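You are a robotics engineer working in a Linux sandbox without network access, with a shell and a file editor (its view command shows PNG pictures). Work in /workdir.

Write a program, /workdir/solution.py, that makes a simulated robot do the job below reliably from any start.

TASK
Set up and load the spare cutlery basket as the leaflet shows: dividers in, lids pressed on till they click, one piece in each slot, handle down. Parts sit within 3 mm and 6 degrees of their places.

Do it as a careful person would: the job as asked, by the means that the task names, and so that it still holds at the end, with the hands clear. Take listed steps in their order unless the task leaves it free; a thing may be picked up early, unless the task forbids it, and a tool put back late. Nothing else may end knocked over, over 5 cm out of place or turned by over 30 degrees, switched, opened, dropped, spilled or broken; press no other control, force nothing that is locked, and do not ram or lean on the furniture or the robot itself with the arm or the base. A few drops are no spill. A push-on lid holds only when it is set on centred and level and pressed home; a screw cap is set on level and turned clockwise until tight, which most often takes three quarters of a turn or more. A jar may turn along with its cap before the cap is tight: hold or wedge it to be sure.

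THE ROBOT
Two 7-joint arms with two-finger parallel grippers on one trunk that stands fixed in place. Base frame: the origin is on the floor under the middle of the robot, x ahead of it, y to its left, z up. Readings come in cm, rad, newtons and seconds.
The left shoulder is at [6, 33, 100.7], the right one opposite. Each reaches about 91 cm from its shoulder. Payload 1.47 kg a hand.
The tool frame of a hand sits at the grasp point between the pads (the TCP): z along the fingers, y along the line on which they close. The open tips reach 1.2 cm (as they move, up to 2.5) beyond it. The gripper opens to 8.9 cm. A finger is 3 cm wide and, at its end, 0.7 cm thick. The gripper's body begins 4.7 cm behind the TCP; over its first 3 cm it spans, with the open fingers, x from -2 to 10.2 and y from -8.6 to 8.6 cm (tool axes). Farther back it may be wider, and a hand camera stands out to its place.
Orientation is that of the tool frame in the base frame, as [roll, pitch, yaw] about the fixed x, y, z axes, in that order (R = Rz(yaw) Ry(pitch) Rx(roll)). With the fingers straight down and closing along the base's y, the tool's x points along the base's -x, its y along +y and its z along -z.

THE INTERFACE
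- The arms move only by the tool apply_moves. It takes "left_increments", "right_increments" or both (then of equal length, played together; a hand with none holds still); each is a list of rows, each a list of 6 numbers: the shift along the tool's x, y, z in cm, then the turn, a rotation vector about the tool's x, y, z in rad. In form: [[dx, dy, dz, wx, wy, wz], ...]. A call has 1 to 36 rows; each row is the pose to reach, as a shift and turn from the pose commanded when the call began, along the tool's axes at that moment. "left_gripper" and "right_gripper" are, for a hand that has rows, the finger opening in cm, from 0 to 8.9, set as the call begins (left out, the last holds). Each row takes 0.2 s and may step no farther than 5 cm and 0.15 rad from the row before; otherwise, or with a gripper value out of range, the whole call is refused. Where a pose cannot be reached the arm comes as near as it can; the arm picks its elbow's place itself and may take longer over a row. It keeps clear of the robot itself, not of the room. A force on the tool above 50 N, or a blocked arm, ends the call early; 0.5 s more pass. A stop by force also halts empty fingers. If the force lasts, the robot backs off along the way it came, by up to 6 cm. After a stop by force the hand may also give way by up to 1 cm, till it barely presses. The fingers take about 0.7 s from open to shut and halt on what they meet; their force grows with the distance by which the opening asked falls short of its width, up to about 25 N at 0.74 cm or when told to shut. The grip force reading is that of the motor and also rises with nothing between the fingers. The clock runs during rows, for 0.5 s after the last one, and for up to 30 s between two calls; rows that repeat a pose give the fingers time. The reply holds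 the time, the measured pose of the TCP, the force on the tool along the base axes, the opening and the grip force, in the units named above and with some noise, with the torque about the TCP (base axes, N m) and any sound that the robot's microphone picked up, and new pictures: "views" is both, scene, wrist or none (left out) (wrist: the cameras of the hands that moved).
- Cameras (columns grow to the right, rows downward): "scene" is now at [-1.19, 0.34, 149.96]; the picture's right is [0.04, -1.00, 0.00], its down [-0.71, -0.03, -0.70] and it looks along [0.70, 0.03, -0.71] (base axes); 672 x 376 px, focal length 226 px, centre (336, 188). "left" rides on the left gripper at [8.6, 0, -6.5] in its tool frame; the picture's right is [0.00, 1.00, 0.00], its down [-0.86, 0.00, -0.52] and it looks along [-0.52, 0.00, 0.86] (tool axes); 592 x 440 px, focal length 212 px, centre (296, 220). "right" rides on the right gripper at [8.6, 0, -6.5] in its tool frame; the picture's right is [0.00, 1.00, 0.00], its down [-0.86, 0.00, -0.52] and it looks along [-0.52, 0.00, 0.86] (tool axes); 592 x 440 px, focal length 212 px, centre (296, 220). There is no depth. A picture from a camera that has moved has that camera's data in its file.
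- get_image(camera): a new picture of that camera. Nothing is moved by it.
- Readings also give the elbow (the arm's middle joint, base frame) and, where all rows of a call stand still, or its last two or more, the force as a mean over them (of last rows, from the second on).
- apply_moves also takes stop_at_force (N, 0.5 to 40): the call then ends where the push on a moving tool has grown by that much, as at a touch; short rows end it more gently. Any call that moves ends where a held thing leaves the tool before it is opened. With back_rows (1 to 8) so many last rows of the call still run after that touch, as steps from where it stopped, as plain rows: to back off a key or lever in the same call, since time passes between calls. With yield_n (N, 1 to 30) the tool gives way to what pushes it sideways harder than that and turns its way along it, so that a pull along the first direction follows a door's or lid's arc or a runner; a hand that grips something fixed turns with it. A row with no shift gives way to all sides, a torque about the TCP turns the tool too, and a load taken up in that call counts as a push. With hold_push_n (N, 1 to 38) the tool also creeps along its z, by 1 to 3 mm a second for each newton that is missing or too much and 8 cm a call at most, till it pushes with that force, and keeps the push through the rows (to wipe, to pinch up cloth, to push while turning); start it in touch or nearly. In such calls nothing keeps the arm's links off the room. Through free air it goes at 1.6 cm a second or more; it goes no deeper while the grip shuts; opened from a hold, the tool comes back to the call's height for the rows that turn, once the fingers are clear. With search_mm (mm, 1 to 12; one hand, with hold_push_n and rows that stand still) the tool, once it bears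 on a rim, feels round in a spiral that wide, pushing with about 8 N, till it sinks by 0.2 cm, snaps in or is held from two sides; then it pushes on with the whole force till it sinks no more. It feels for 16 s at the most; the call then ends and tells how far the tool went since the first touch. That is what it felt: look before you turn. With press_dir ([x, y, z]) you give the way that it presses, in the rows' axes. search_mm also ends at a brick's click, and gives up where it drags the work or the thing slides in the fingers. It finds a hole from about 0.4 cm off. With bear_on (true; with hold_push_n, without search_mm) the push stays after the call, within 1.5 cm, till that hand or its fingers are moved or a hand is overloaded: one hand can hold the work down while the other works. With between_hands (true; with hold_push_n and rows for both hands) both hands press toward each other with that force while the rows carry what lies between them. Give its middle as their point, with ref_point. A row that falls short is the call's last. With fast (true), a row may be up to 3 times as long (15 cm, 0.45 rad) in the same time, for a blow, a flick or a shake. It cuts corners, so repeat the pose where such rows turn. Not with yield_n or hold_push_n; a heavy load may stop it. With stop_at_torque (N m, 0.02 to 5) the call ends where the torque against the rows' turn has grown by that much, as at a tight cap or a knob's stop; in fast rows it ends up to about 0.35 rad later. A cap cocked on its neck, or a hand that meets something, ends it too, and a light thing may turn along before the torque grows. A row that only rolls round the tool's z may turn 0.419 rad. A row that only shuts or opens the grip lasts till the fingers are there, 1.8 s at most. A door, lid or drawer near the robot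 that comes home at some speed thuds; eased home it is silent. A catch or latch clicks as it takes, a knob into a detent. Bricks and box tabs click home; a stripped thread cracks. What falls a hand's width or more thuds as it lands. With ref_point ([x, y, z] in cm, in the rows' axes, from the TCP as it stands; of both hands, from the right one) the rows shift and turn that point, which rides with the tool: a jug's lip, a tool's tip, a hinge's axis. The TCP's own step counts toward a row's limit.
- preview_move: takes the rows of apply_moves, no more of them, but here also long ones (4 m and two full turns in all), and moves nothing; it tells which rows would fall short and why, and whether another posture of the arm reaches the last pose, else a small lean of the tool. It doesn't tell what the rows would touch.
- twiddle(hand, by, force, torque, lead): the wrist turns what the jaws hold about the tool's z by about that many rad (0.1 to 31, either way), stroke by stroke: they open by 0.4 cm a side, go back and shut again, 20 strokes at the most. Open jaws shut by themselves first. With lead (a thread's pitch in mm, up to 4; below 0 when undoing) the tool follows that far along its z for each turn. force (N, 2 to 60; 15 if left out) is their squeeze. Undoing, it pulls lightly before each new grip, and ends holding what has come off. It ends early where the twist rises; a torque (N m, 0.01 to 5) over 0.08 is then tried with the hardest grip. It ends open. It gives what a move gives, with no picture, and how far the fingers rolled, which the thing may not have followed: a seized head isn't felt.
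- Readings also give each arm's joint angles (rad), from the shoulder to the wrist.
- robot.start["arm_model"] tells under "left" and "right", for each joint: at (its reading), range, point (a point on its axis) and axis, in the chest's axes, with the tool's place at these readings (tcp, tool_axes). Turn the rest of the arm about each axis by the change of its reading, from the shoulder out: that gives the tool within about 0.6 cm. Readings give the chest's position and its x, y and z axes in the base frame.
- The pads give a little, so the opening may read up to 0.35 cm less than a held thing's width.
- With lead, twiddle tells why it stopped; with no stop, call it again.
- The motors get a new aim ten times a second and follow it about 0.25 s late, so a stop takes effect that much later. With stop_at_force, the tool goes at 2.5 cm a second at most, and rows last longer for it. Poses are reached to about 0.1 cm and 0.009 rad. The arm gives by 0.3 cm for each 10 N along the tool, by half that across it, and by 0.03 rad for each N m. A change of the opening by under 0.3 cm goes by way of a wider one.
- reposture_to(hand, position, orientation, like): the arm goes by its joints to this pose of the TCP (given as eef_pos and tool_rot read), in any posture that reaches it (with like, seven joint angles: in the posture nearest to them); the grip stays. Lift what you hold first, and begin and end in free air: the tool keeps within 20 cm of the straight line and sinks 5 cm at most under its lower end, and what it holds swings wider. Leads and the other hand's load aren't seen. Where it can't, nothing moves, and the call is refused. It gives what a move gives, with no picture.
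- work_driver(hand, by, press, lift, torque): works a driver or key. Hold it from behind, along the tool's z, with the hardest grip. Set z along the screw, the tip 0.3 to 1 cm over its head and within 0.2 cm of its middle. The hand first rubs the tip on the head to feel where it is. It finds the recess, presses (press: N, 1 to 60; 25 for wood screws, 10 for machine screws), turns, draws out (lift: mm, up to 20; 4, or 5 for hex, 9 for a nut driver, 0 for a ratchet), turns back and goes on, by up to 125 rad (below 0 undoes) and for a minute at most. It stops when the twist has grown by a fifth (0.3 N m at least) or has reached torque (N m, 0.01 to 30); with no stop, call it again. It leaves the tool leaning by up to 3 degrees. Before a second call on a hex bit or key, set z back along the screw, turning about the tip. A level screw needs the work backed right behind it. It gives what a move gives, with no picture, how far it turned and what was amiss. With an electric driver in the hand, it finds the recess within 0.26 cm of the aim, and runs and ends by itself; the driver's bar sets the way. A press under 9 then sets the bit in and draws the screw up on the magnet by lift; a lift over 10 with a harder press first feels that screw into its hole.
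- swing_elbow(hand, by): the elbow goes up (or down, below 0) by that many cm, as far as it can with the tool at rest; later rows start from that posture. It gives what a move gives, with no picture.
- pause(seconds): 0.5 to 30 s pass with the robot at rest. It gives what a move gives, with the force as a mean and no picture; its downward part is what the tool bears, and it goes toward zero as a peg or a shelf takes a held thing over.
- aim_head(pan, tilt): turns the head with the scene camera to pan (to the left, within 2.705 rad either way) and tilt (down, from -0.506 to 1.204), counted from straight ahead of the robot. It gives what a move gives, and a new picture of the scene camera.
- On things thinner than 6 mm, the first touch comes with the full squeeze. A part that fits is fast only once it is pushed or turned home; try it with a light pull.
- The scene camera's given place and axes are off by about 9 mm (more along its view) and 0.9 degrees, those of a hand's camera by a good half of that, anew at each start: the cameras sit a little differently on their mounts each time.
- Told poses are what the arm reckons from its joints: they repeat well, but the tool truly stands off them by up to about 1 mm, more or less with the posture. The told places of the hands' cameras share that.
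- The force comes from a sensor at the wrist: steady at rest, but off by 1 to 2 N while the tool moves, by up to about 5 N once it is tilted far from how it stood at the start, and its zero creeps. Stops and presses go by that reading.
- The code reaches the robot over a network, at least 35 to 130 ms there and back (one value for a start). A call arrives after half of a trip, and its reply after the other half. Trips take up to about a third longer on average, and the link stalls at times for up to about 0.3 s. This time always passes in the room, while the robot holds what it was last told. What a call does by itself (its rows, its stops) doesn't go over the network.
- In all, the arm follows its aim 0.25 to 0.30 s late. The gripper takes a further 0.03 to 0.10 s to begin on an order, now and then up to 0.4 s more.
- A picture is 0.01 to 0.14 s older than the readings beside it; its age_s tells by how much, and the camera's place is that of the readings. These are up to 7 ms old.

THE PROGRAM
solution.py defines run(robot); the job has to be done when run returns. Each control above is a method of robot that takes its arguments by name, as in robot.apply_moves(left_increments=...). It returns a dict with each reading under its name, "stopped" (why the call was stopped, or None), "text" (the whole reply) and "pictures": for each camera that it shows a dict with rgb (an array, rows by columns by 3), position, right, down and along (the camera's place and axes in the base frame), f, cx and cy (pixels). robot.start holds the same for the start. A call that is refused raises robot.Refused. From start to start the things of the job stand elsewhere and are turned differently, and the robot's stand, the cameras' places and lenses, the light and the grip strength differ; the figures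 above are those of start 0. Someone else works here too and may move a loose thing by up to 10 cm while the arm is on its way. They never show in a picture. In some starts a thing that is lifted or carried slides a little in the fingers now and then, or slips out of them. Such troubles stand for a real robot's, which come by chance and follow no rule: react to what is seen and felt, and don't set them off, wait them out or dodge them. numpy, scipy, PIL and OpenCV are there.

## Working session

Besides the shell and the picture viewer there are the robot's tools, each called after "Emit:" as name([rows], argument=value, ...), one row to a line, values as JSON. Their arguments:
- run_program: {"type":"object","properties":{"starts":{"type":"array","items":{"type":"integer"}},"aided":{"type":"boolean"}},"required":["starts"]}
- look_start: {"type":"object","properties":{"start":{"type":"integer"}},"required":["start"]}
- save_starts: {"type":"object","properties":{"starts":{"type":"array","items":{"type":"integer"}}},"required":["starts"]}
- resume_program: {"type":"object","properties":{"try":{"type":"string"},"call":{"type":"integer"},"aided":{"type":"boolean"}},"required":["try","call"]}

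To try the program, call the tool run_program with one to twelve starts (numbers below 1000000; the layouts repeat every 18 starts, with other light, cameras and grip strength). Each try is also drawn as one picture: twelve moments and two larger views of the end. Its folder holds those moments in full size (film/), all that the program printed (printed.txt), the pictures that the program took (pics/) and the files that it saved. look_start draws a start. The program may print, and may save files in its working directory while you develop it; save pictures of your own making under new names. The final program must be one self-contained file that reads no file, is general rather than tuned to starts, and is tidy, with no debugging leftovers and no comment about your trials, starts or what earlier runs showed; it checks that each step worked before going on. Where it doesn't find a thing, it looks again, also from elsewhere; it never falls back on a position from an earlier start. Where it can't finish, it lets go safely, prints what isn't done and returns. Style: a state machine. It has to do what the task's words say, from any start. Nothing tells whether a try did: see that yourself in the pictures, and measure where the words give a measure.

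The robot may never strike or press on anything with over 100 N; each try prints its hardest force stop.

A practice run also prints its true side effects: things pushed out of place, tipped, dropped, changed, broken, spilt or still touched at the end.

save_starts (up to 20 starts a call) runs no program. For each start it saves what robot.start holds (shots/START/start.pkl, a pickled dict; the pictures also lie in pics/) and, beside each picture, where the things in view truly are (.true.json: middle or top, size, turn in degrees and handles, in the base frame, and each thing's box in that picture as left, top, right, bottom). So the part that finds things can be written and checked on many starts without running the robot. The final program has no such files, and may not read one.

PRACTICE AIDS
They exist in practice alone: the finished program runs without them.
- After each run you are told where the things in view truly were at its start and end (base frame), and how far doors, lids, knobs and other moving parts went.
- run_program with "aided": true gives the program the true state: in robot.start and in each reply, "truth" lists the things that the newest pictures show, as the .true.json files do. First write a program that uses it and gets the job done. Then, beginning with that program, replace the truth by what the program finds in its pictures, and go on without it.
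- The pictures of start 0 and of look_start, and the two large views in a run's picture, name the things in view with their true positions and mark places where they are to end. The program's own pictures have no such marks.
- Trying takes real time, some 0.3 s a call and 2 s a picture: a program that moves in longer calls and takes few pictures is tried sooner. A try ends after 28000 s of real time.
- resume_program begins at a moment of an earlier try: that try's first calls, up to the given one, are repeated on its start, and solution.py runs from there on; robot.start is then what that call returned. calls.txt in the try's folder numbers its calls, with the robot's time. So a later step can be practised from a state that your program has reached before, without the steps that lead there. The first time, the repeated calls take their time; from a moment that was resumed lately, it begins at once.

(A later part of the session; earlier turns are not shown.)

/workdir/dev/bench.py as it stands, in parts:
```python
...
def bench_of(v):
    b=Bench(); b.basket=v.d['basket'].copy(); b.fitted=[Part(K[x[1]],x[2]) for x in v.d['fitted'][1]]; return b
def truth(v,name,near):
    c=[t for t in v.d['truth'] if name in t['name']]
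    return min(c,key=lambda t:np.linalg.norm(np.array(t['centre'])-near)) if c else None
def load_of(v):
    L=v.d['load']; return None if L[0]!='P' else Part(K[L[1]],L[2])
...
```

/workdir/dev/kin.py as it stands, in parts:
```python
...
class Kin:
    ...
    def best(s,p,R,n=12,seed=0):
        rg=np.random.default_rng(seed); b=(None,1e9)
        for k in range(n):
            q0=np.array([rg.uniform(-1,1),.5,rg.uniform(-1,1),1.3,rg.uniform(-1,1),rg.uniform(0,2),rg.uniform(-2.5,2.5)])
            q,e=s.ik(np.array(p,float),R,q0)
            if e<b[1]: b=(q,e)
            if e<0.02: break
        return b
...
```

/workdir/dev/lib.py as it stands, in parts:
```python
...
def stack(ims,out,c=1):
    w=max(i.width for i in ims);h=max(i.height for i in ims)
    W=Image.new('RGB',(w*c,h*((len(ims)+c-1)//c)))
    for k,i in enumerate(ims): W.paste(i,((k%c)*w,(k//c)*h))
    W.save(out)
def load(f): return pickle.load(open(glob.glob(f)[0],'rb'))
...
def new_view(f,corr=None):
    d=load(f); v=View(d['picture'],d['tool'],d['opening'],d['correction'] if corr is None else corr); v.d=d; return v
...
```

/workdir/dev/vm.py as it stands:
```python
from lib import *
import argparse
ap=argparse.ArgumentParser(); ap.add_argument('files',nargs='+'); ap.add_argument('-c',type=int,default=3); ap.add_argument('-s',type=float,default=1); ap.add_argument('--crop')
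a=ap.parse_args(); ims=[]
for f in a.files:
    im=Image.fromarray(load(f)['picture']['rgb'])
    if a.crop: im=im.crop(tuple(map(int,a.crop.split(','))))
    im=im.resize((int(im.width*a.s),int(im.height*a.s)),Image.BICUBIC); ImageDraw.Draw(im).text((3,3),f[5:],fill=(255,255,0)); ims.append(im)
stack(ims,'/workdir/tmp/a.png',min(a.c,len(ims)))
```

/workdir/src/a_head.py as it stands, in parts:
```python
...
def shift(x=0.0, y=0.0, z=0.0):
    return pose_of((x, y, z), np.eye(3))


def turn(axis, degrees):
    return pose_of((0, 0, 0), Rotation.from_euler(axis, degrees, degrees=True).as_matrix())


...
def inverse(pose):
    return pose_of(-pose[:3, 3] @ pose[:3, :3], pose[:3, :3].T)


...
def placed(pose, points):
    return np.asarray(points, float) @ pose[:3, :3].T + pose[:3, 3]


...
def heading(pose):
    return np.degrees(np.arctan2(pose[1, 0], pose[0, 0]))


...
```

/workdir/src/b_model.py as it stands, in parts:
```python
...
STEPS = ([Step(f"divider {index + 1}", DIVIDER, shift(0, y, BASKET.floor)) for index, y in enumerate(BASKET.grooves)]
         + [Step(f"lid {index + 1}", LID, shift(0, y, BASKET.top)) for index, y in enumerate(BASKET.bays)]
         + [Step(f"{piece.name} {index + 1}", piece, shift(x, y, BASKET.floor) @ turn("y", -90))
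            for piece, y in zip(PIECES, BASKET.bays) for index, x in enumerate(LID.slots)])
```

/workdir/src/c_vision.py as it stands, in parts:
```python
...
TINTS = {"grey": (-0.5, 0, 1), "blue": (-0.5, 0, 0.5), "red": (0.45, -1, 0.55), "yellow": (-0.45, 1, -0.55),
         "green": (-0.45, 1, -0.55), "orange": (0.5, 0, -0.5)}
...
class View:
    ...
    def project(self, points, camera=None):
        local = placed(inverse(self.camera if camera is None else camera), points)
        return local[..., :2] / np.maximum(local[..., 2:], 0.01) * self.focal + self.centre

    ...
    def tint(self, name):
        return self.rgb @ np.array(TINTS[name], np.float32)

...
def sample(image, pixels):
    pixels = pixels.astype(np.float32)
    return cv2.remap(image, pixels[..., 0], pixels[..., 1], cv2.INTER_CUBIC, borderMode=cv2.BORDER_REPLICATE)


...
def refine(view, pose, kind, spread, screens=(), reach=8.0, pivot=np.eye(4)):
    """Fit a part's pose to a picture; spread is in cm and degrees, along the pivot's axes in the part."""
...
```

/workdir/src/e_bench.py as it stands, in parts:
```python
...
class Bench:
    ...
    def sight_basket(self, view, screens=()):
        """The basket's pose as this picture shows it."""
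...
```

```bash
cd /workdir && export OMP_NUM_THREADS=1; cat > tmp/tw3.py <<'E'
import sys; sys.path.insert(0,'/workdir/dev')
from bench import *
def true_twist(t,p):
    y=p[:3,1]; return (t['yaw']-np.degrees(np.arctan2(y[1],y[0]))+90)%180-90
ims=[]
for f in sys.argv[1:]:
    v=new_view(f); L=load_of(v); k=L.kind; p=v.tool@L.pose
    t=truth(v,k.name,placed(p,(k.length/2,0,0)))
    pads=shift(*placed(inverse(L.pose),(0,0,1.5)))
    p=refine(v,p,k,(0.2,0.1,0.12,.01,4,2),(),14,pads).pose
    xs,ys=np.meshgrid(np.arange(-.8,k.handle+1,.0125),np.arange(-1.1,1.1,.0125),indexing='ij')
    uv=v.project(placed(p,np.stack([xs,ys,0*xs+.45],-1)))
    raw=v.d['picture']['rgb'].astype(np.float32)
    a=np.clip(sample(raw,uv),0,255); b=sample(raw@np.array(TINTS[k.tint],np.float32),uv); b=np.clip(b/b.max()*255,0,255)
    im=Image.fromarray(np.hstack([a,np.dstack([b]*3)]).astype(np.uint8))
    ImageDraw.Draw(im).text((3,3),f"{f[14:22]}{f[22:27]} twist {true_twist(t,p):.1f}",fill=(255,0,255)); ims.append(im)
stack(ims,'tmp/a.png',len(ims))
E
python3 tmp/tw3.py runs/015_start21/v0401* runs/015_start21/v0403* runs/015_start21/v0415* runs/015_start21/v0241* runs/015_start21/v0272*
```

```text
(no output)
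```

View /workdir/tmp/a.png

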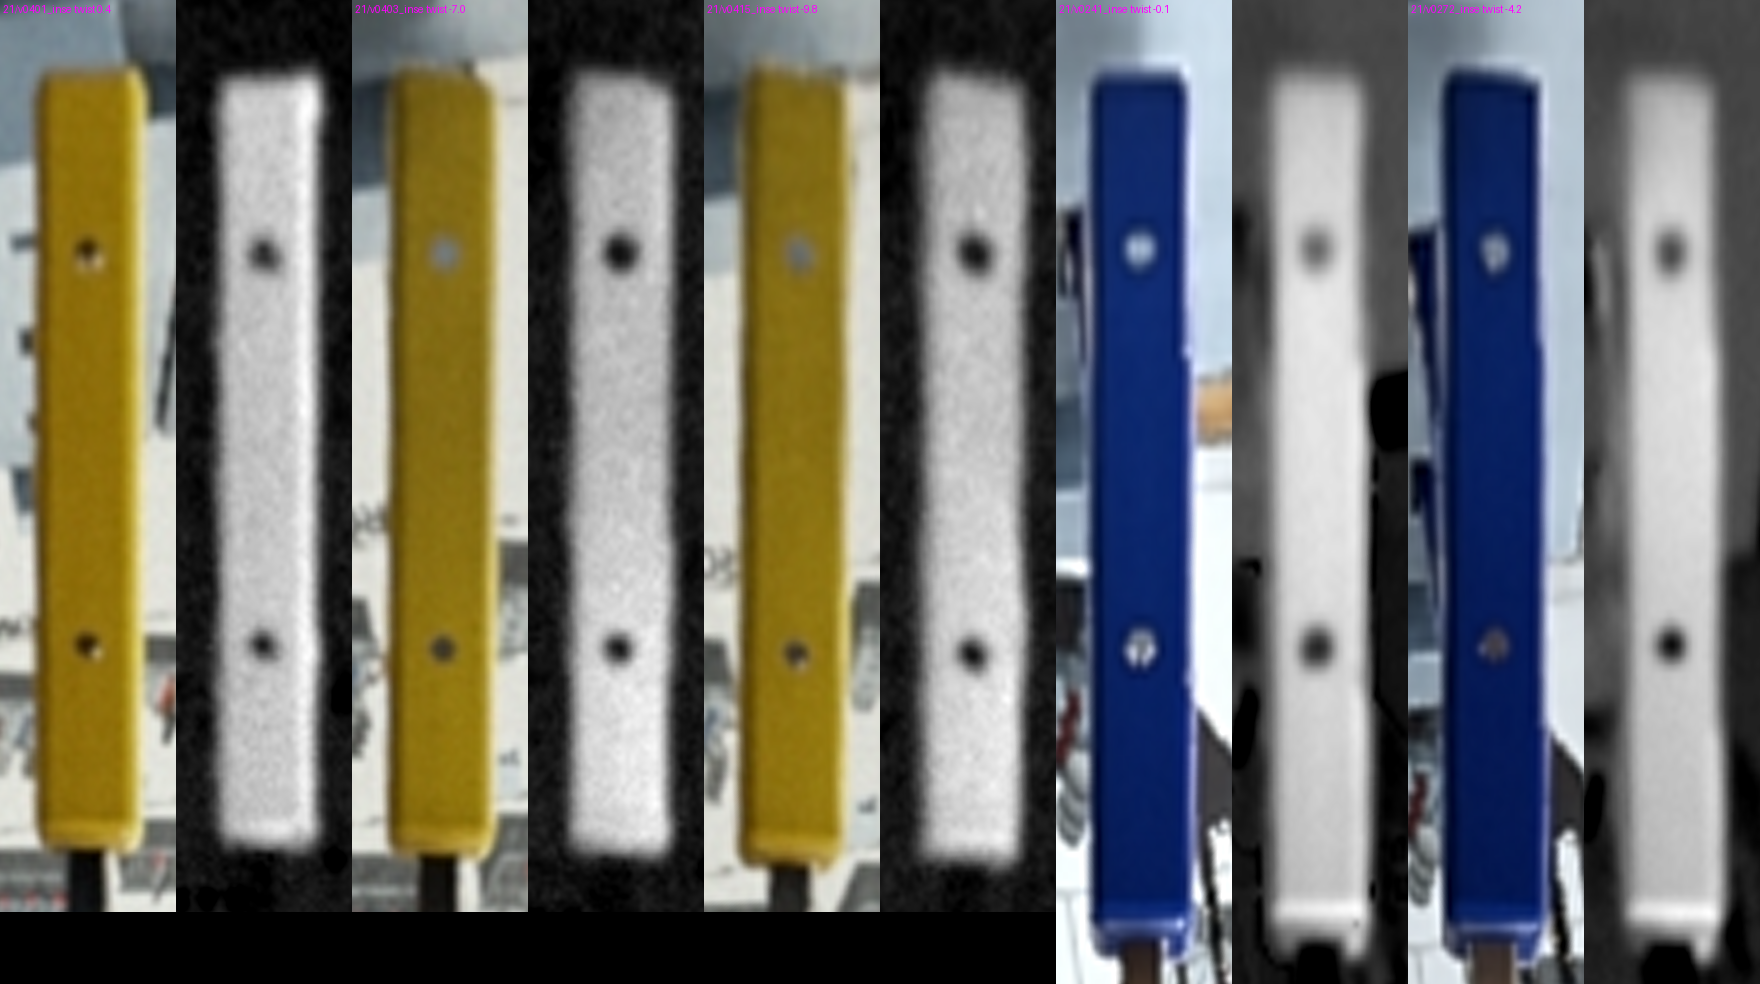

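```bash
cd /workdir && export OMP_NUM_THREADS=1; cat > tmp/tw4.py <<'E'
import sys; sys.path.insert(0,'/workdir/dev')
from bench import *
ims=[]
fs=[f for f in sorted(glob.glob('/workdir/runs/015_start2[01]/v*insert_piece*')) if load(f)['load'][0]!='P']
for f in fs:
    v=new_view(f); st=next(s for s in STEPS if s.label==v.d['label']); k=st.kind
    b=bench_of(v); B=b.sight_basket(v); p=B@st.place
    t=truth(v,k.name,placed(p,(k.length/2,0,0)))
    c=v.project(placed(p,[(k.handle,0,0)]))[0]; d=v.camera[:3,3]-placed(p,(k.handle,0,0))
    im=Image.fromarray(v.d['picture']['rgb']).crop((int(c[0])-25,int(c[1])-25,int(c[0])+25,int(c[1])+25)).resize((300,300),Image.BICUBIC)
    ImageDraw.Draw(im).text((3,3),f"{f[23:31]} yaw {t['yaw']} B {heading(B):.1f} d {np.linalg.norm(d):.0f} el {np.degrees(np.arcsin(d[2]/np.linalg.norm(d))):.0f}",fill=(255,0,255)); ims.append(im)
stack(ims,'tmp/a.png',6)
E
python3 tmp/tw4.py
```

```text
(no output)
```

View /workdir/tmp/a.png

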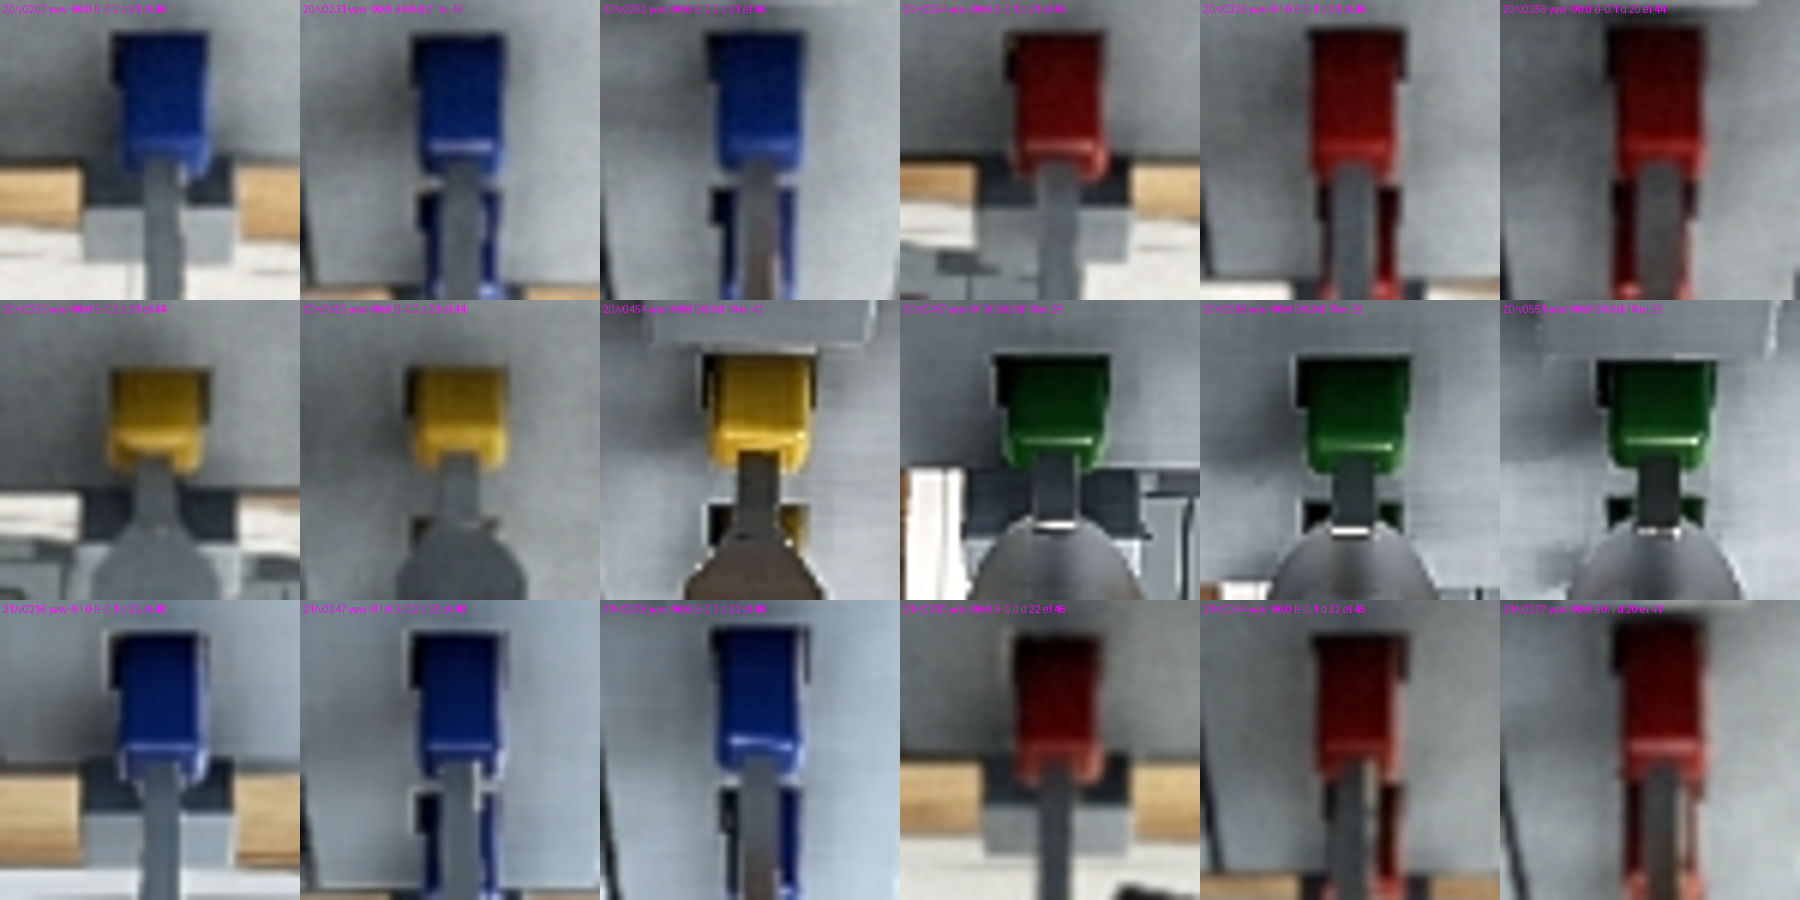

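```bash
cd /workdir && export OMP_NUM_THREADS=1; cat > tmp/tw5.py <<'E'
import sys; sys.path.insert(0,'/workdir/dev')
from bench import *
def true_twist(t,p):
    y=p[:3,1]; return (t['yaw']-np.degrees(np.arctan2(y[1],y[0]))+90)%180-90
def ridge(v,k,p,x,half=.45,span=.35,chan=None):
    """twist for which the image is most alike along the edge at x"""
    img=v.rgb if chan is None else v.tint(k.tint)[...,None]
    ys=np.linspace(-half,half,13); xs=np.linspace(-span,span,29); best=[]
    angs=np.arange(-16,16.1,.5)
    for a in angs:
        q=p@turn('x',a)
        uv=v.project(placed(q,np.stack([*np.meshgrid(x+xs,ys,indexing='ij'),np.full((len(xs),len(ys)),.42)],-1)))
        s=sample(img,uv).reshape(len(xs),len(ys),-1); g=np.diff(s,axis=0)*np.hanning(len(xs)+1)[1:-1,None,None]**.5
        best.append((g.mean(1)**2).sum()/(g**2).mean(1).sum())
    return angs[np.argmax(best)],max(best)
def centre(v,k,p,x):
    # sideways centring by colour
    ys=np.arange(-1.3,1.3,.02); uv=v.project(placed(p,[[(xx,y,.45) for y in ys] for xx in np.linspace(x-.8,x-.3,6)]))
    s=sample(v.tint(k.tint),uv).mean(0); m=np.clip((s-s.min())/np.ptp(s)*2-.5,0,1); return p@shift(0,(m*ys).sum()/m.sum())
if __name__=='__main__':
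  for f in sorted(glob.glob('/workdir/runs/015*/v*insert_piece*')):
    v=new_view(f); L=load_of(v); st=next(s for s in STEPS if s.label==v.d['label']); k=st.kind
    if L is None:
        b=bench_of(v); p=centre(v,k,b.sight_basket(v)@st.place,k.handle)
    else:
        p=refine(v,v.tool@L.pose,k,(0.2,0.1,0.12,.01,4,2),(),14,shift(*placed(inverse(L.pose),(0,0,1.5)))).pose
    t=truth(v,k.name,placed(p,(k.length/2,0,0)))
    d=placed(inverse(p),v.camera[:3,3])-(k.handle,0,0)
    print(f[14:39],k.name[:8].ljust(8),'held ' if L else 'stand','d %.0f el %.0f'%(np.linalg.norm(d),np.degrees(np.arctan2(d[0],d[2]))),'true %5.1f'%true_twist(t,p),'shoulder %5.1f %.2f'%ridge(v,k,p,k.handle-.1),*(['end %5.1f %.2f'%ridge(v,k,p,0),'endchroma %5.1f %.2f'%ridge(v,k,p,0,chan=1)] if L else []))
E
python3 tmp/tw5.py
```

```text
015_start20/v0192_insert_ dinner f held  d 14 el 36 true  -0.3 shoulder   1.5 0.92 end   0.0 0.98 endchroma   0.0 0.99
015_start20/v0194_insert_ dinner f held  d 14 el 36 true  -0.1 shoulder   7.0 0.86 end   0.0 0.92 endchroma   0.0 0.99
015_start20/v0200_insert_ dinner f stand d 21 el 46 true   0.0 shoulder  -0.5 0.91
015_start20/v0223_insert_ dinner f held  d 14 el 37 true  -0.2 shoulder   0.5 0.88 end   0.5 0.98 endchroma  -0.5 0.98
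015_start20/v0225_insert_ dinner f held  d 14 el 36 true  -0.2 shoulder   1.5 0.90 end   0.0 0.96 endchroma  -0.5 0.99
015_start20/v0231_insert_ dinner f stand d 21 el 46 true  -0.0 shoulder  -0.5 0.96
015_start20/v0254_insert_ dinner f held  d 14 el 36 true  -0.4 shoulder   1.5 0.93 end   0.5 0.97 endchroma   0.0 0.99
015_start20/v0256_insert_ dinner f held  d 14 el 36 true  -0.4 shoulder   0.5 0.91 end   0.0 0.95 endchroma   0.0 0.99
015_start20/v0262_insert_ dinner f stand d 21 el 46 true   0.0 shoulder   0.5 0.93
015_start20/v0286_insert_ soup spo held  d 13 el 31 true   0.3 shoulder   7.0 0.83 end  -0.5 0.91 endchroma   0.0 0.98
015_start20/v0288_insert_ soup spo held  d 13 el 30 true  -0.1 shoulder   0.0 0.90 end   0.0 0.93 endchroma   0.0 0.98
015_start20/v0294_insert_ soup spo stand d 21 el 45 true   0.1 shoulder   0.0 0.94
015_start20/v0317_insert_ soup spo held  d 13 el 31 true  -0.5 shoulder   8.0 0.86 end   0.0 0.99 endchroma   0.0 0.99
015_start20/v0319_insert_ soup spo held  d 13 el 31 true  -0.2 shoulder   0.5 0.87 end   0.0 0.97 endchroma   0.0 0.98
015_start20/v0325_insert_ soup spo stand d 21 el 46 true  -0.9 shoulder   0.0 0.95
015_start20/v0348_insert_ soup spo held  d 13 el 32 true  -0.5 shoulder   8.5 0.85 end   0.0 0.99 endchroma   0.0 0.99
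015_start20/v0350_insert_ soup spo held  d 13 el 31 true   0.5 shoulder   7.5 0.89 end   0.5 0.97 endchroma   0.0 0.98
015_start20/v0356_insert_ soup spo stand d 20 el 44 true   0.1 shoulder   0.0 0.96
015_start20/v0382_insert_ cake for held  d 12 el 24 true   0.0 shoulder  -3.5 0.72 end   1.5 0.92 endchroma   0.0 0.99
015_start20/v0384_insert_ cake for held  d 12 el 23 true   0.6 shoulder  -7.0 0.74 end   0.5 0.93 endchroma   0.5 0.99
015_start20/v0390_insert_ cake for stand d 21 el 44 true   0.2 shoulder   0.0 0.97
015_start20/v0415_insert_ cake for held  d 12 el 24 true   0.2 shoulder  -2.0 0.74 end   1.0 0.93 endchroma   0.0 0.97
015_start20/v0417_insert_ cake for held  d 12 el 24 true   0.9 shoulder  -2.0 0.85 end   0.0 0.96 endchroma   0.0 0.97
015_start20/v0423_insert_ cake for stand d 21 el 44 true   0.0 shoulder  -1.0 0.98
015_start20/v0446_insert_ cake for held  d 12 el 24 true  -2.4 shoulder  -0.5 0.55 end   0.5 0.94 endchroma   0.5 0.99
015_start20/v0448_insert_ cake for held  d 12 el 24 true  -2.7 shoulder   1.0 0.69 end  -0.5 0.98 endchroma   0.5 0.99
015_start20/v0454_insert_ cake for stand d 19 el 40 true  -4.3 shoulder  -3.0 0.96
015_start20/v0479_insert_ coffee s held  d 11 el 18 true  -0.6 shoulder   1.5 0.53 end   0.5 0.99 endchroma   0.5 0.99
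015_start20/v0481_insert_ coffee s held  d 11 el 18 true  -0.9 shoulder   2.0 0.49 end   0.0 0.99 endchroma   0.5 0.99
015_start20/v0487_insert_ coffee s stand d 18 el 38 true  -1.2 shoulder   0.0 0.91
015_start20/v0511_insert_ coffee s held  d 11 el 18 true   0.3 shoulder   2.5 0.64 end   1.5 0.97 endchroma   1.0 0.98
015_start20/v0513_insert_ coffee s held  d 11 el 18 true  -0.7 shoulder   2.0 0.64 end   0.5 1.00 endchroma   0.5 0.99
015_start20/v0519_insert_ coffee s stand d 18 el 38 true  -0.3 shoulder   0.0 0.91
015_start20/v0543_insert_ coffee s held  d 11 el 18 true  -0.3 shoulder   0.5 0.40 end   0.5 0.99 endchroma   1.0 0.99
015_start20/v0545_insert_ coffee s held  d 11 el 18 true  -0.9 shoulder   2.5 0.46 end   0.0 0.99 endchroma   0.0 0.99
015_start20/v0551_insert_ coffee s stand d 18 el 36 true  -0.3 shoulder   0.5 0.91
015_start21/v0208_insert_ dinner f held  d 14 el 39 true  -0.6 shoulder   3.0 0.92 end   0.0 0.93 endchroma   0.0 0.98
015_start21/v0210_insert_ dinner f held  d 14 el 38 true  -0.7 shoulder   7.0 0.84 end  -0.5 0.89 endchroma  -0.5 0.97
015_start21/v0216_insert_ dinner f stand d 22 el 48 true  -0.9 shoulder   0.0 0.98
015_start21/v0239_insert_ dinner f held  d 14 el 39 true  -0.5 shoulder   8.0 0.87 end   0.0 0.97 endchroma   0.0 0.99
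015_start21/v0241_insert_ dinner f held  d 14 el 39 true  -0.1 shoulder   7.5 0.87 end   0.0 0.95 endchroma   0.0 0.98
015_start21/v0247_insert_ dinner f stand d 22 el 48 true  -0.8 shoulder  -0.5 0.98
015_start21/v0270_insert_ dinner f held  d 14 el 39 true  -4.2 shoulder   1.5 0.94 end   0.5 0.91 endchroma   0.0 0.96
015_start21/v0272_insert_ dinner f held  d 14 el 39 true  -4.2 shoulder   1.5 0.89 end  -3.5 0.95 endchroma   0.0 0.97
015_start21/v0278_insert_ dinner f stand d 22 el 48 true  -5.7 shoulder  -8.0 0.94
015_start21/v0302_insert_ soup spo held  d 14 el 31 true  -0.2 shoulder   8.0 0.76 end   0.0 0.98 endchroma   0.0 0.98
015_start21/v0304_insert_ soup spo held  d 14 el 30 true  -0.7 shoulder   1.5 0.78 end   0.0 0.97 endchroma   0.0 0.98
015_start21/v0310_insert_ soup spo stand d 22 el 46 true   0.0 shoulder   0.0 0.98
015_start21/v0336_insert_ soup spo held  d 14 el 30 true   0.0 shoulder   7.0 0.73 end   0.5 0.99 endchroma   0.0 0.99
015_start21/v0338_insert_ soup spo held  d 14 el 30 true   0.2 shoulder   9.5 0.80 end   0.0 0.98 endchroma  -0.5 0.98
015_start21/v0344_insert_ soup spo stand d 22 el 45 true   0.1 shoulder   0.0 0.95
015_start21/v0369_insert_ soup spo held  d 14 el 29 true   0.1 shoulder   7.5 0.72 end   3.0 0.96 endchroma  -0.5 0.98
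015_start21/v0371_insert_ soup spo held  d 14 el 29 true   0.1 shoulder  -0.5 0.83 end  -0.5 0.99 endchroma  -1.0 0.98
015_start21/v0377_insert_ soup spo stand d 20 el 41 true  -0.1 shoulder  -1.5 0.97
015_start21/v0401_insert_ cake for held  d 13 el 20 true   0.4 shoulder -16.0 0.76 end   2.0 0.97 endchroma   0.5 0.99
015_start21/v0403_insert_ cake for held  d 13 el 20 true  -7.0 shoulder -15.5 0.79 end   6.5 0.87 endchroma   0.0 0.96
015_start21/v0407_insert_ cake for held  d 13 el 22 true  -7.9 shoulder -15.5 0.86 end  -1.0 0.72 endchroma -13.5 0.96
015_start21/v0411_insert_ cake for held  d 13 el 24 true  -8.9 shoulder -16.0 0.84 end  -6.5 0.77 endchroma -12.0 0.96
015_start21/v0415_insert_ cake for held  d 13 el 24 true  -9.8 shoulder -10.0 0.91 end   1.0 0.95 endchroma  -8.5 0.96
015_start22/v0245_insert_ dinner f held  d 15 el 31 true  -0.0 shoulder   2.0 0.94 end   0.5 0.99 endchroma   0.5 0.97
015_start22/v0247_insert_ dinner f held  d 15 el 31 true  -0.5 shoulder   2.0 0.93 end   0.0 0.87 endchroma   0.0 0.98
015_start22/v0253_insert_ dinner f stand d 22 el 40 true   0.2 shoulder  -0.5 0.99
015_start22/v0277_insert_ dinner f held  d 13 el 30 true  -1.4 shoulder   1.0 0.94 end  -0.5 0.99 endchroma  -0.5 0.96
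015_start22/v0279_insert_ dinner f held  d 13 el 29 true  -1.5 shoulder  -0.5 0.91 end   0.0 0.95 endchroma  -0.5 0.96
015_start22/v0285_insert_ dinner f stand d 20 el 40 true  -2.0 shoulder  -0.5 0.98
015_start22/v0308_insert_ dinner f held  d 16 el 40 true  -0.5 shoulder  15.5 0.19 end   0.0 1.00 endchroma   0.0 0.96
015_start22/v0310_insert_ dinner f held  d 16 el 40 true  -0.2 shoulder  11.0 0.23 end   0.0 0.99 endchroma   0.0 0.98
015_start22/v0314_insert_ dinner f held  d 16 el 40 true  -0.0 shoulder  16.0 0.23 end  -1.0 0.99 endchroma   0.0 0.99
015_start22/v0318_insert_ dinner f held  d 16 el 41 true  -0.5 shoulder -12.5 0.21 end   0.5 0.99 endchroma   0.5 0.98
015_start22/v0322_insert_ dinner f held  d 16 el 40 true  -1.3 shoulder  10.0 0.32 end   0.5 0.98 endchroma   0.5 0.99
```

```bash
cd /workdir && export OMP_NUM_THREADS=1; cat > tmp/tw6.py <<'E'
import sys; sys.path.insert(0,'/workdir/tmp')
from tw5 import *
def patch(v,img,p,xs,ys,z=.45):
    return sample(img,v.project(placed(p,np.stack([*np.meshgrid(xs,ys,indexing='ij'),np.full((len(xs),len(ys)),z)],-1))))
def end_slope(v,k,p,img):
    xs=np.arange(-.45,.6,.02); ys=np.linspace(-.45,.45,11); s=patch(v,img,p,xs,ys)
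    if s.ndim==3:
        d=s[-6:].mean((0,1))-s[:6].mean((0,1)); s=s@d
    lo,hi=s[:5].mean(0),s[-8:].mean(0); m=np.clip((s-lo)/(hi-lo)*1.6-.3,0,1)
    pos=xs[-1]-m.sum(0)*.02; sl=np.polyfit(ys,pos,1)[0]
    e=placed(inverse(p),v.camera[:3,3]); return np.degrees(sl*e[2]/-e[0]), np.std(pos-sl*ys)
def rivets(v,k,p):
    img=v.tint(k.tint); out=[]; e=placed(inverse(p),v.camera[:3,3])
    for x in (k.handle*.225,k.handle*.735):
        xs=x+np.arange(-.6,.6,.02); ys=np.arange(-1.1,1.101,.02); s=patch(v,img,p,xs,ys)
        prof=np.median(s,0); mid=np.abs(ys)<.4; hole=np.clip((prof-s)[:,mid],0,None); hole=np.clip(hole-.3*hole.max(),0,None)
        ry=(hole.sum(0)*ys[mid]).sum()/hole.sum(); rx=(hole.sum(1)*xs).sum()/hole.sum()
        ed=[]
        for sg in (1,-1):
            g=-np.gradient(prof)*sg*(ys*sg>.4); g=np.clip(g-.3*g.max(),0,None); ed.append((g*ys).sum()/g.sum())
        c=np.mean(ed); out.append(np.degrees(-(ry-c)/.45)); 
    return out
for f in sorted(glob.glob('/workdir/runs/015*/v*insert_piece*')):
    v=new_view(f); L=load_of(v); st=next(s for s in STEPS if s.label==v.d['label']); k=st.kind
    if L is None: continue
    p=refine(v,v.tool@L.pose,k,(0.2,0.1,0.12,.01,4,2),(),14,shift(*placed(inverse(L.pose),(0,0,1.5)))).pose
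    t=truth(v,k.name,placed(p,(k.length/2,0,0)))
    print(f[14:31],k.name[:8].ljust(8),'true %5.1f'%true_twist(t,p),'chroma %5.1f %.3f'%end_slope(v,k,p,v.tint(k.tint)),'rgb %5.1f %.3f'%end_slope(v,k,p,v.rgb),'rivets %5.1f %5.1f'%tuple(rivets(v,k,p)))
E
python3 tmp/tw6.py
```

```text
015_start20/v0192 dinner f true  -0.3 chroma  -0.6 0.008 rgb   0.3 0.008 rivets   7.2   7.3
015_start20/v0194 dinner f true  -0.1 chroma  -2.1 0.008 rgb  -0.9 0.007 rivets  10.1   4.0
015_start20/v0223 dinner f true  -0.2 chroma  -1.1 0.006 rgb  -0.7 0.008 rivets   5.5   4.6
015_start20/v0225 dinner f true  -0.2 chroma  -2.5 0.008 rgb  -0.4 0.018 rivets   3.5   5.1
015_start20/v0254 dinner f true  -0.4 chroma  -2.9 0.013 rgb   0.7 0.031 rivets  10.4   3.4
015_start20/v0256 dinner f true  -0.4 chroma  -3.7 0.010 rgb  -1.4 0.015 rivets  -2.2   5.6
015_start20/v0286 soup spo true   0.3 chroma  -2.9 0.026 rgb  -3.2 0.019 rivets   4.0   0.3
015_start20/v0288 soup spo true  -0.1 chroma  -1.1 0.018 rgb  -0.1 0.011 rivets   3.6   2.2
015_start20/v0317 soup spo true  -0.5 chroma  -0.3 0.005 rgb   1.7 0.005 rivets   5.1   0.8
015_start20/v0319 soup spo true  -0.2 chroma  -0.6 0.006 rgb   1.1 0.008 rivets -18.0   1.8
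015_start20/v0348 soup spo true  -0.5 chroma  -0.1 0.006 rgb  -0.6 0.008 rivets   0.5   2.2
015_start20/v0350 soup spo true   0.5 chroma  -0.2 0.009 rgb   0.8 0.010 rivets -20.6   4.3
015_start20/v0382 cake for true   0.0 chroma   0.8 0.007 rgb  -0.5 0.014 rivets   5.5   7.9
015_start20/v0384 cake for true   0.6 chroma  -2.2 0.008 rgb   0.4 0.014 rivets   8.5  10.4
015_start20/v0415 cake for true   0.2 chroma  -0.1 0.009 rgb  -0.9 0.010 rivets   6.7  10.1
015_start20/v0417 cake for true   0.9 chroma  -1.3 0.012 rgb   1.6 0.010 rivets -20.2  10.4
015_start20/v0446 cake for true  -2.4 chroma  -0.3 0.008 rgb   0.7 0.008 rivets   6.5   5.0
015_start20/v0448 cake for true  -2.7 chroma  -2.6 0.013 rgb  -1.0 0.011 rivets -15.5   5.1
015_start20/v0479 coffee s true  -0.6 chroma   1.3 0.005 rgb   0.1 0.006 rivets   5.8   5.5
015_start20/v0481 coffee s true  -0.9 chroma  -0.3 0.008 rgb   0.4 0.009 rivets   1.8   3.9
015_start20/v0511 coffee s true   0.3 chroma   2.2 0.009 rgb   2.1 0.020 rivets   5.7   3.4
015_start20/v0513 coffee s true  -0.7 chroma   0.4 0.006 rgb   0.2 0.001 rivets -20.1   3.3
015_start20/v0543 coffee s true  -0.3 chroma   1.0 0.007 rgb   1.3 0.006 rivets   6.1   4.1
015_start20/v0545 coffee s true  -0.9 chroma  -1.2 0.006 rgb   0.1 0.007 rivets -19.0   3.9
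015_start21/v0208 dinner f true  -0.6 chroma  -1.4 0.011 rgb  -1.7 0.021 rivets   0.7   7.7
015_start21/v0210 dinner f true  -0.7 chroma  -4.5 0.020 rgb  -2.5 0.031 rivets   3.9   0.5
015_start21/v0239 dinner f true  -0.5 chroma  -1.2 0.010 rgb   0.3 0.019 rivets   1.2   5.4
015_start21/v0241 dinner f true  -0.1 chroma  -2.6 0.008 rgb  -0.1 0.017 rivets   2.1   2.4
015_start21/v0270 dinner f true  -4.2 chroma  -4.4 0.008 rgb  -3.8 0.010 rivets   0.0   4.5
015_start21/v0272 dinner f true  -4.2 chroma  -3.8 0.009 rgb  -4.7 0.014 rivets -12.6   4.7
015_start21/v0302 soup spo true  -0.2 chroma   2.2 0.004 rgb   0.0 0.005 rivets   7.4  11.5
015_start21/v0304 soup spo true  -0.7 chroma  -1.0 0.010 rgb  -0.6 0.014 rivets  -2.4   7.3
015_start21/v0336 soup spo true   0.0 chroma   1.2 0.006 rgb   2.5 0.006 rivets   3.7  -2.1
015_start21/v0338 soup spo true   0.2 chroma  -1.6 0.010 rgb   0.1 0.010 rivets -14.9   1.8
015_start21/v0369 soup spo true   0.1 chroma   3.2 0.011 rgb   1.8 0.007 rivets  -2.5   4.1
015_start21/v0371 soup spo true   0.1 chroma  -0.1 0.009 rgb   0.4 0.006 rivets -28.2  -1.2
015_start21/v0401 cake for true   0.4 chroma   3.0 0.006 rgb  -0.1 0.013 rivets   6.9   8.3
015_start21/v0403 cake for true  -7.0 chroma  -5.6 0.019 rgb   1.3 0.038 rivets   3.6   5.2
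015_start21/v0407 cake for true  -7.9 chroma  -8.5 0.027 rgb -15.2 0.075 rivets   0.0   1.6
015_start21/v0411 cake for true  -8.9 chroma -10.2 0.016 rgb   1.5 0.119 rivets  -3.1   3.3
015_start21/v0415 cake for true  -9.8 chroma  -6.7 0.014 rgb  -3.0 0.016 rivets  -1.5   1.8
015_start22/v0245 dinner f true  -0.0 chroma  -1.8 0.016 rgb   1.5 0.010 rivets  -0.8  13.4
015_start22/v0247 dinner f true  -0.5 chroma  -0.7 0.025 rgb   3.0 0.035 rivets   5.2  -1.0
015_start22/v0277 dinner f true  -1.4 chroma   0.2 0.014 rgb   0.6 0.015 rivets  -1.9   9.1
015_start22/v0279 dinner f true  -1.5 chroma   0.6 0.014 rgb   2.2 0.024 rivets  -6.6  -2.4
015_start22/v0308 dinner f true  -0.5 chroma  -0.2 0.008 rgb   0.1 0.014 rivets   3.7   0.1
015_start22/v0310 dinner f true  -0.2 chroma  -0.8 0.007 rgb   0.6 0.009 rivets -16.4   7.8
015_start22/v0314 dinner f true  -0.0 chroma  -1.7 0.010 rgb  -1.7 0.016 rivets  -3.1  11.2
015_start22/v0318 dinner f true  -0.5 chroma  -1.4 0.010 rgb  -0.4 0.008 rivets  -4.2   9.8
015_start22/v0322 dinner f true  -1.3 chroma  -0.4 0.005 rgb   5.8 0.017 rivets   1.5  -0.1
```

```bash
cd /workdir && awk '/== pick dinner fork 1/,0' runs/015_start24/printed.txt | cut -c1-210 | grep -v "loose\|     T " | head -70; grep -n "refus" runs/015_start24/calls.txt | head; sed -n 185,200p runs/015_start24/calls.txt | cut -c1-300
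```

```text
== pick dinner fork 1 (call 167, cpu 33, real 608)
  168 t302 r rep  [34.87, -44.29, 105.34] F [0.5, 0.0, -0.2] w 2.59 q [-0.3, -0.7, -0.2, 2.4, 0.2, 1.3, -1.2]
  169 t304 l rep  [51.0, 36.1, 87.14] F [-0.3, -0.8, 0.1] w 2.59 q [-0.0, -0.1, -0.0, 2.7, 0.2, 0.1, -0.2]
  look v0170_pick_l.pkl
     fit dinner fork share 0.76 moved [-0.09 -0.04  0.03] [ 0.05 -0.69  0.41] at [49.28 36.19 76.29] [   0.04   -0.69 -179.55]
     fit dinner fork share 0.44 moved [ 0.47  0.19 -0.38] [ 0.33 -1.23  0.81] at [49.37 31.46 75.92] [   0.32   -1.23 -178.62]
     fit dinner fork share 0.77 moved [-0.07 -0.   -0.07] [ 0.14 -0.33 -0.2 ] at [49.32 27.33 76.16] [  0.15  -0.33 179.97]
  171 t306 l app 3 [51.32, 36.19, 81.26] F [-0.5, -0.9, 0.0] w 2.59 q [-0.2, 0.2, 0.3, 2.5, 1.3, -0.1, -1.2]
  172 t308 l app 9 [51.26, 36.19, 78.16] F [-0.4, -0.6, 0.1] w 2.59 q [0.1, 0.3, -0.0, 2.3, 2.1, -0.0, -2.0]
  173 t309 l app 1 [51.26, 36.19, 78.17] F [-0.3, -0.6, 0.1] w 1.4 q [0.1, 0.3, -0.0, 2.3, 2.1, -0.0, -2.0]
  174 t311 l app 5 [51.15, 36.25, 83.98] F [-0.5, -0.7, 0.0] w 0.0 q [0.1, 0.0, -0.0, 2.7, 0.6, -0.0, -0.6] stopped in row 5 (left hand): the held thing left the tool; the commanded pose is now the measured one
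dinner fork 1: the part slipped out of the fingers
== recover dinner fork 1 (call 174, cpu 34, real 632)
  175 t312 l app 1 [51.16, 36.24, 83.98] F [-0.4, -0.8, 0.0] w 2.42 q [0.1, 0.0, -0.0, 2.7, 0.6, -0.0, -0.6]
  176 t314 l app 4 [51.15, 36.27, 89.53] F [-0.6, -0.6, -0.2] w 2.42 q [-0.1, -0.2, 0.0, 2.7, 0.2, 0.2, -0.2]
== find_basket dinner fork 1 (call 176, cpu 34, real 636)
  177 t315 r app 1 [34.94, -44.27, 105.35] F [0.0, 0.1, -0.6] w 0.0 q [-0.3, -0.7, -0.1, 2.4, 0.2, 1.3, -1.2]
  178 t317 l rep  [34.88, 44.29, 105.29] F [-0.6, -0.6, 0.0] w 2.42 q [-0.4, -0.7, -0.1, 2.4, 0.2, 1.3, -1.2]
  179 t321 r rep  [41.1, -7.47, 104.81] F [0.7, -0.3, 0.3] w 0.0 q [0.6, -0.4, 0.2, 2.4, -0.4, 0.8, 1.0]
  look v0180_find_basket_r.pkl
     fit Assembly share 0.88 moved [ 0.62 -0.04 -0.09] [ 0.24 -0.09 -0.1 ] at [59.3  -7.51 74.71] [ 0.24 -0.09 -0.1 ]
     fit Assembly share 0.33 moved [-0.39 -0.09  0.31] [ 0.39 -0.04 -1.47] at [ 59.87 -44.87  75.11] [  0.39  -0.03 -89.47]
     fit Assembly share 0.26 moved [0.33 0.16 0.21] [-0.33  0.18 -2.62] at [ 54.13 -47.89  75.01] [  -0.34    0.17 -178.62]
     fit Assembly share 0.89 moved [ 0.13 -0.04 -0.11] [ 0.23 -0.09 -0.18] at [59.31 -7.51 74.69] [ 0.23 -0.09 -0.1 ]
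== calibrate dinner fork 1 (call 180, cpu 36, real 652)
== search dinner fork 1 (call 180, cpu 36, real 652)
  181 t327 r rep  [34.94, -42.86, 96.78] F [0.3, 0.3, -0.5] w 0.0 q [-0.6, -0.8, -0.0, 2.8, 0.6, 1.0, -1.5]
  look v0182_search_r.pkl
  183 t331 r rep  [33.97, -7.6, 96.82] F [0.6, 0.1, -0.1] w 0.0 q [0.6, -0.6, 0.3, 2.7, -0.4, 0.7, 1.2]
  look v0184_search_r.pkl
  185 t334 l app 1 [34.93, 44.25, 105.28] F [-0.3, -0.5, 0.1] w 0.0 q [-0.4, -0.7, -0.1, 2.4, 0.2, 1.3, -1.2]
  186 t337 r rep  [34.9, -44.32, 105.32] F [0.5, 0.2, -0.5] w 0.0 q [-0.3, -0.7, -0.2, 2.4, 0.2, 1.3, -1.2]
  187 t341 l rep  [33.81, 25.41, 96.77] F [-0.7, -0.7, 0.1] w 0.0 q [0.9, -1.3, -0.5, 3.0, -0.9, 1.1, 1.0]
  look v0188_search_l.pkl
== choose dinner fork 1 (call 188, cpu 39, real 690)
     plan left [48.16 36.22 76.2   0.    0.01  0.53] (0, 1, False)
== pick dinner fork 1 (call 188, cpu 39, real 690)
  189 t343 l app 1 [33.83, 25.44, 96.8] F [-0.6, -0.7, 0.1] w 2.8 q [0.9, -1.3, -0.5, 3.0, -0.9, 1.1, 1.0]
  190 t346 l rep  [52.16, 36.3, 86.73] F [-0.4, -0.2, 0.1] w 2.8 q [1.2, 0.6, -1.4, 2.2, 0.7, 1.0, 2.6]
  look v0191_pick_l.pkl
     fit dinner fork share 0.98 moved [-0.11  0.07 -0.19] [0.1  0.68 0.44] at [49.49 27.17 75.95] [   0.1     0.68 -179.06]
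     fit dinner fork share 0.89 moved [-0.17 -0.01 -0.28] [ 0.26  0.68 -0.69] at [49.24 36.32 75.87] [   0.26    0.68 -179.94]
     fit dinner fork share 0.64 moved [-0.22  0.02 -0.37] [0.35 0.22 0.69] at [49.53 31.66 75.81] [   0.35    0.21 -179.64]
  192 t347 l app 4 [52.5, 36.31, 80.38] F [-0.9, -0.2, 0.1] w 2.8 q [1.1, 0.7, -1.2, 2.2, 0.8, 0.9, 2.5]
  193 t350 l app 9 [52.5, 36.34, 77.41] F [-0.6, -0.3, 0.3] w 2.8 q [1.0, 0.7, -1.1, 2.2, 0.9, 0.8, 2.4]
  194 t351 l app 1 [52.51, 36.33, 77.41] F [-0.5, -0.3, 0.2] w 1.4 q [1.0, 0.7, -1.1, 2.2, 0.9, 0.8, 2.4]
  195 t352 l app 6 [52.52, 36.27, 83.42] F [-0.4, -0.4, -0.4] w 1.4 q [1.2, 0.6, -1.3, 2.2, 0.8, 0.9, 2.5]
== hand_over dinner fork 1 (call 195, cpu 40, real 715)
dinner fork 1: the left arm found no free way
== recover dinner fork 1 (call 195, cpu 44, real 720)
  196 t359 l app 4 [52.51, 36.29, 89.23] F [-0.6, 0.0, -0.3] w 1.4 q [1.3, 0.5, -1.5, 2.1, 0.6, 1.0, 2.6]
== find_basket dinner fork 1 (call 196, cpu 44, real 735)
  197 t362 l app 6 [46.52, 36.31, 99.23] F [-0.4, -0.2, -0.5] w 1.4 q [1.7, 0.6, -2.0, 2.2, 0.6, 1.3, 2.6]
  198 t366 l rep  [38.32, -7.53, 109.82] F [-0.6, -0.7, -0.8] w 1.4 q [1.1, -0.1, 0.0, 1.9, -0.5, 1.1, 1.3]
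  199 t367 l app 5 [41.26, -7.53, 104.8] F [-0.6, -0.6, -0.3] w 1.4 q [1.0, -0.0, -0.0, 2.0, -0.6, 1.0, 1.3]
  look v0200_find_basket_l.pkl
     fit Assembly share 0.83 moved [ 0.44 -0.06 -0.06] [ 0.17 -0.05 -0.04] at [59.5  -7.33 74.74] [ 0.17 -0.05 -0.04]
     fit Assembly share 0.26 moved [-0.37 -0.21  0.25] [-0.04 -0.39 -1.78] at [ 60.08 -44.98  75.05] [ -0.03  -0.39 -89.78]
     fit Assembly share 0.25 moved [ 0.44 -0.13  0.4 ] [-0.28  0.6  -2.3 ] at [ 54.44 -47.65  75.2 ] [  -0.29    0.59 -178.3 ]
     fit Assembly share 0.84 moved [ 0.19  0.19 -0.07] [ 0.16 -0.05  0.06] at [59.5  -7.33 74.73] [ 0.16 -0.05 -0.04]
== hand_over dinner fork 1 (call 200, cpu 48, real 762)
  201 t372 l rep  [42.81, -12.64, 83.28] F [-0.6, -0.2, -0.3] w 1.4 q [0.9, 0.5, -0.0, 1.7, 0.0, 0.9, 2.4]
  202 t374 r app 1 [34.91, -44.21, 105.25] F [0.8, 0.3, -0.3] w 3.67 q [-0.3, -0.7, -0.1, 2.4, 0.2, 1.3, -1.2]
  203 t376 r rep  [42.91, -31.77, 85.52] F [0.1, 0.6, -0.4] w 3.67 q [-0.7, 0.2, 0.2, 2.4, 0.9, 1.3, -2.6]
  look v0204_hand_over_l.pkl
     fit dinner fork share 0.33 moved [-0.01 -0.08 -0.  ] [ 0.    0.1  -0.82] at [ 42.67 -18.37  81.74] [ -0.09   0.04 -90.92]
dinner fork 1: the dinner fork does not sit in the fingers as it should
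== recover dinner fork 1 (call 204, cpu 49, real 782)
real 781.7296276092529 cpu 48.77887642
185 333.6 s apply_moves
186 337.2 s reposture_to
187 340.6 s reposture_to
188 340.7 s get_image
189 342.6 s apply_moves
190 345.6 s reposture_to
191 345.7 s get_image
192 347.3 s apply_moves
193 349.7 s apply_moves
194 350.7 s apply_moves
195 352.5 s apply_moves
196 358.6 s apply_moves
197 362.1 s apply_moves
198 365.8 s reposture_to
199 367.4 s apply_moves
200 367.5 s get_image
```

```bash
cd /workdir && awk '/== recover cake fork 1/,0' runs/015_start21/printed.txt | cut -c1-250 | head -30; sed -n 418,432p runs/015_start21/calls.txt | cut -c1-400
```

```text
== recover cake fork 1 (call 418, cpu 81, real 1498)
  419 t778 l app 2 [63.43, -17.9, 100.88] F [-1.3, -0.3, 0.5] w 1.81 q [0.9, 0.8, -0.1, 1.1, -0.9, 1.0, -1.8]
== find_basket cake fork 1 (call 419, cpu 81, real 1499)
  422 t780 l app 3 [63.41, -17.93, 105.82] F [-1.4, -0.4, 0.7] w 1.81 q [0.9, 0.8, -0.1, 1.0, -0.9, 1.0, -1.9]
  424 t782 l app 2 [63.42, -17.92, 105.83] F [-1.0, -0.5, 0.8] w 1.81 q [0.9, 0.8, -0.1, 1.0, -0.9, 1.0, -1.9]
  426 t783 l app 3 [63.41, -17.93, 110.83] F [-1.0, -0.2, 0.5] w 1.81 q [0.9, 0.8, -0.0, 0.8, -0.8, 1.2, -2.1]
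  428 t784 l app 2 [63.41, -17.91, 110.85] F [-1.2, -0.4, 0.8] w 1.81 q [0.9, 0.8, -0.0, 0.8, -0.8, 1.2, -2.1]
  430 t786 l app 3 [63.5, -17.89, 105.93] F [-0.9, -0.2, 0.5] w 1.81 q [0.9, 0.8, -0.0, 1.0, -0.9, 1.0, -1.9]
  432 t787 l app 3 [63.39, -17.93, 110.89] F [-1.4, -0.3, 0.8] w 1.81 q [0.9, 0.8, -0.0, 0.8, -0.8, 1.2, -2.0]
  434 t789 l app 4 [57.43, -17.92, 110.92] F [-1.6, -0.4, 0.8] w 1.81 q [1.0, 0.6, -0.0, 1.1, -0.9, 1.1, -1.9]
  436 t791 l app 5 [57.46, -17.85, 110.84] F [-1.4, -0.3, 0.8] w 1.81 q [1.0, 0.6, -0.0, 1.1, -0.9, 1.1, -1.9]
  438 t793 l app 7 [53.46, -17.89, 116.91] F [-1.2, -0.1, 1.0] w 1.81 q [1.1, 0.5, -0.0, 1.1, -0.9, 1.3, -2.0]
  440 t795 l app 8 [61.5, -17.85, 117.64] F [-0.7, 0.0, 0.4] w 1.81 q [1.0, 0.9, -0.0, 0.4, -0.8, 1.4, -2.2] left hand out of reach, approached as far as the arm can: row 3 (row 3: the arm is stretched; short by 2.0 cm and 0.0 rad)
cake fork 1: the left arm fell short
== recover cake fork 1 (call 440, cpu 83, real 1520)
== find_basket cake fork 1 (call 440, cpu 83, real 1520)
cake fork 1: the left arm found no free way
== recover cake fork 1 (call 444, cpu 84, real 1523)
real 1523.1677157878876 cpu 83.55780708
418 778.2 s apply_moves
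419 780.2 s apply_moves
420 781.5 s apply_moves
421 783.0 s apply_moves
422 784.2 s apply_moves
423 785.7 s apply_moves
424 787.1 s apply_moves
425 788.8 s apply_moves
426 790.7 s apply_moves
427 793.0 s apply_moves
428 794.6 s apply_moves
```

```bash
cd /workdir && export OMP_NUM_THREADS=1; python3 dev/vm.py runs/015_start22/v0297* runs/015_start22/v0298* runs/015_start24/v0204* runs/015_start21/v0390* runs/015_start21/v0391* runs/015_start22/v0289* -c 3 -s 1
```

```text
(no output)
```

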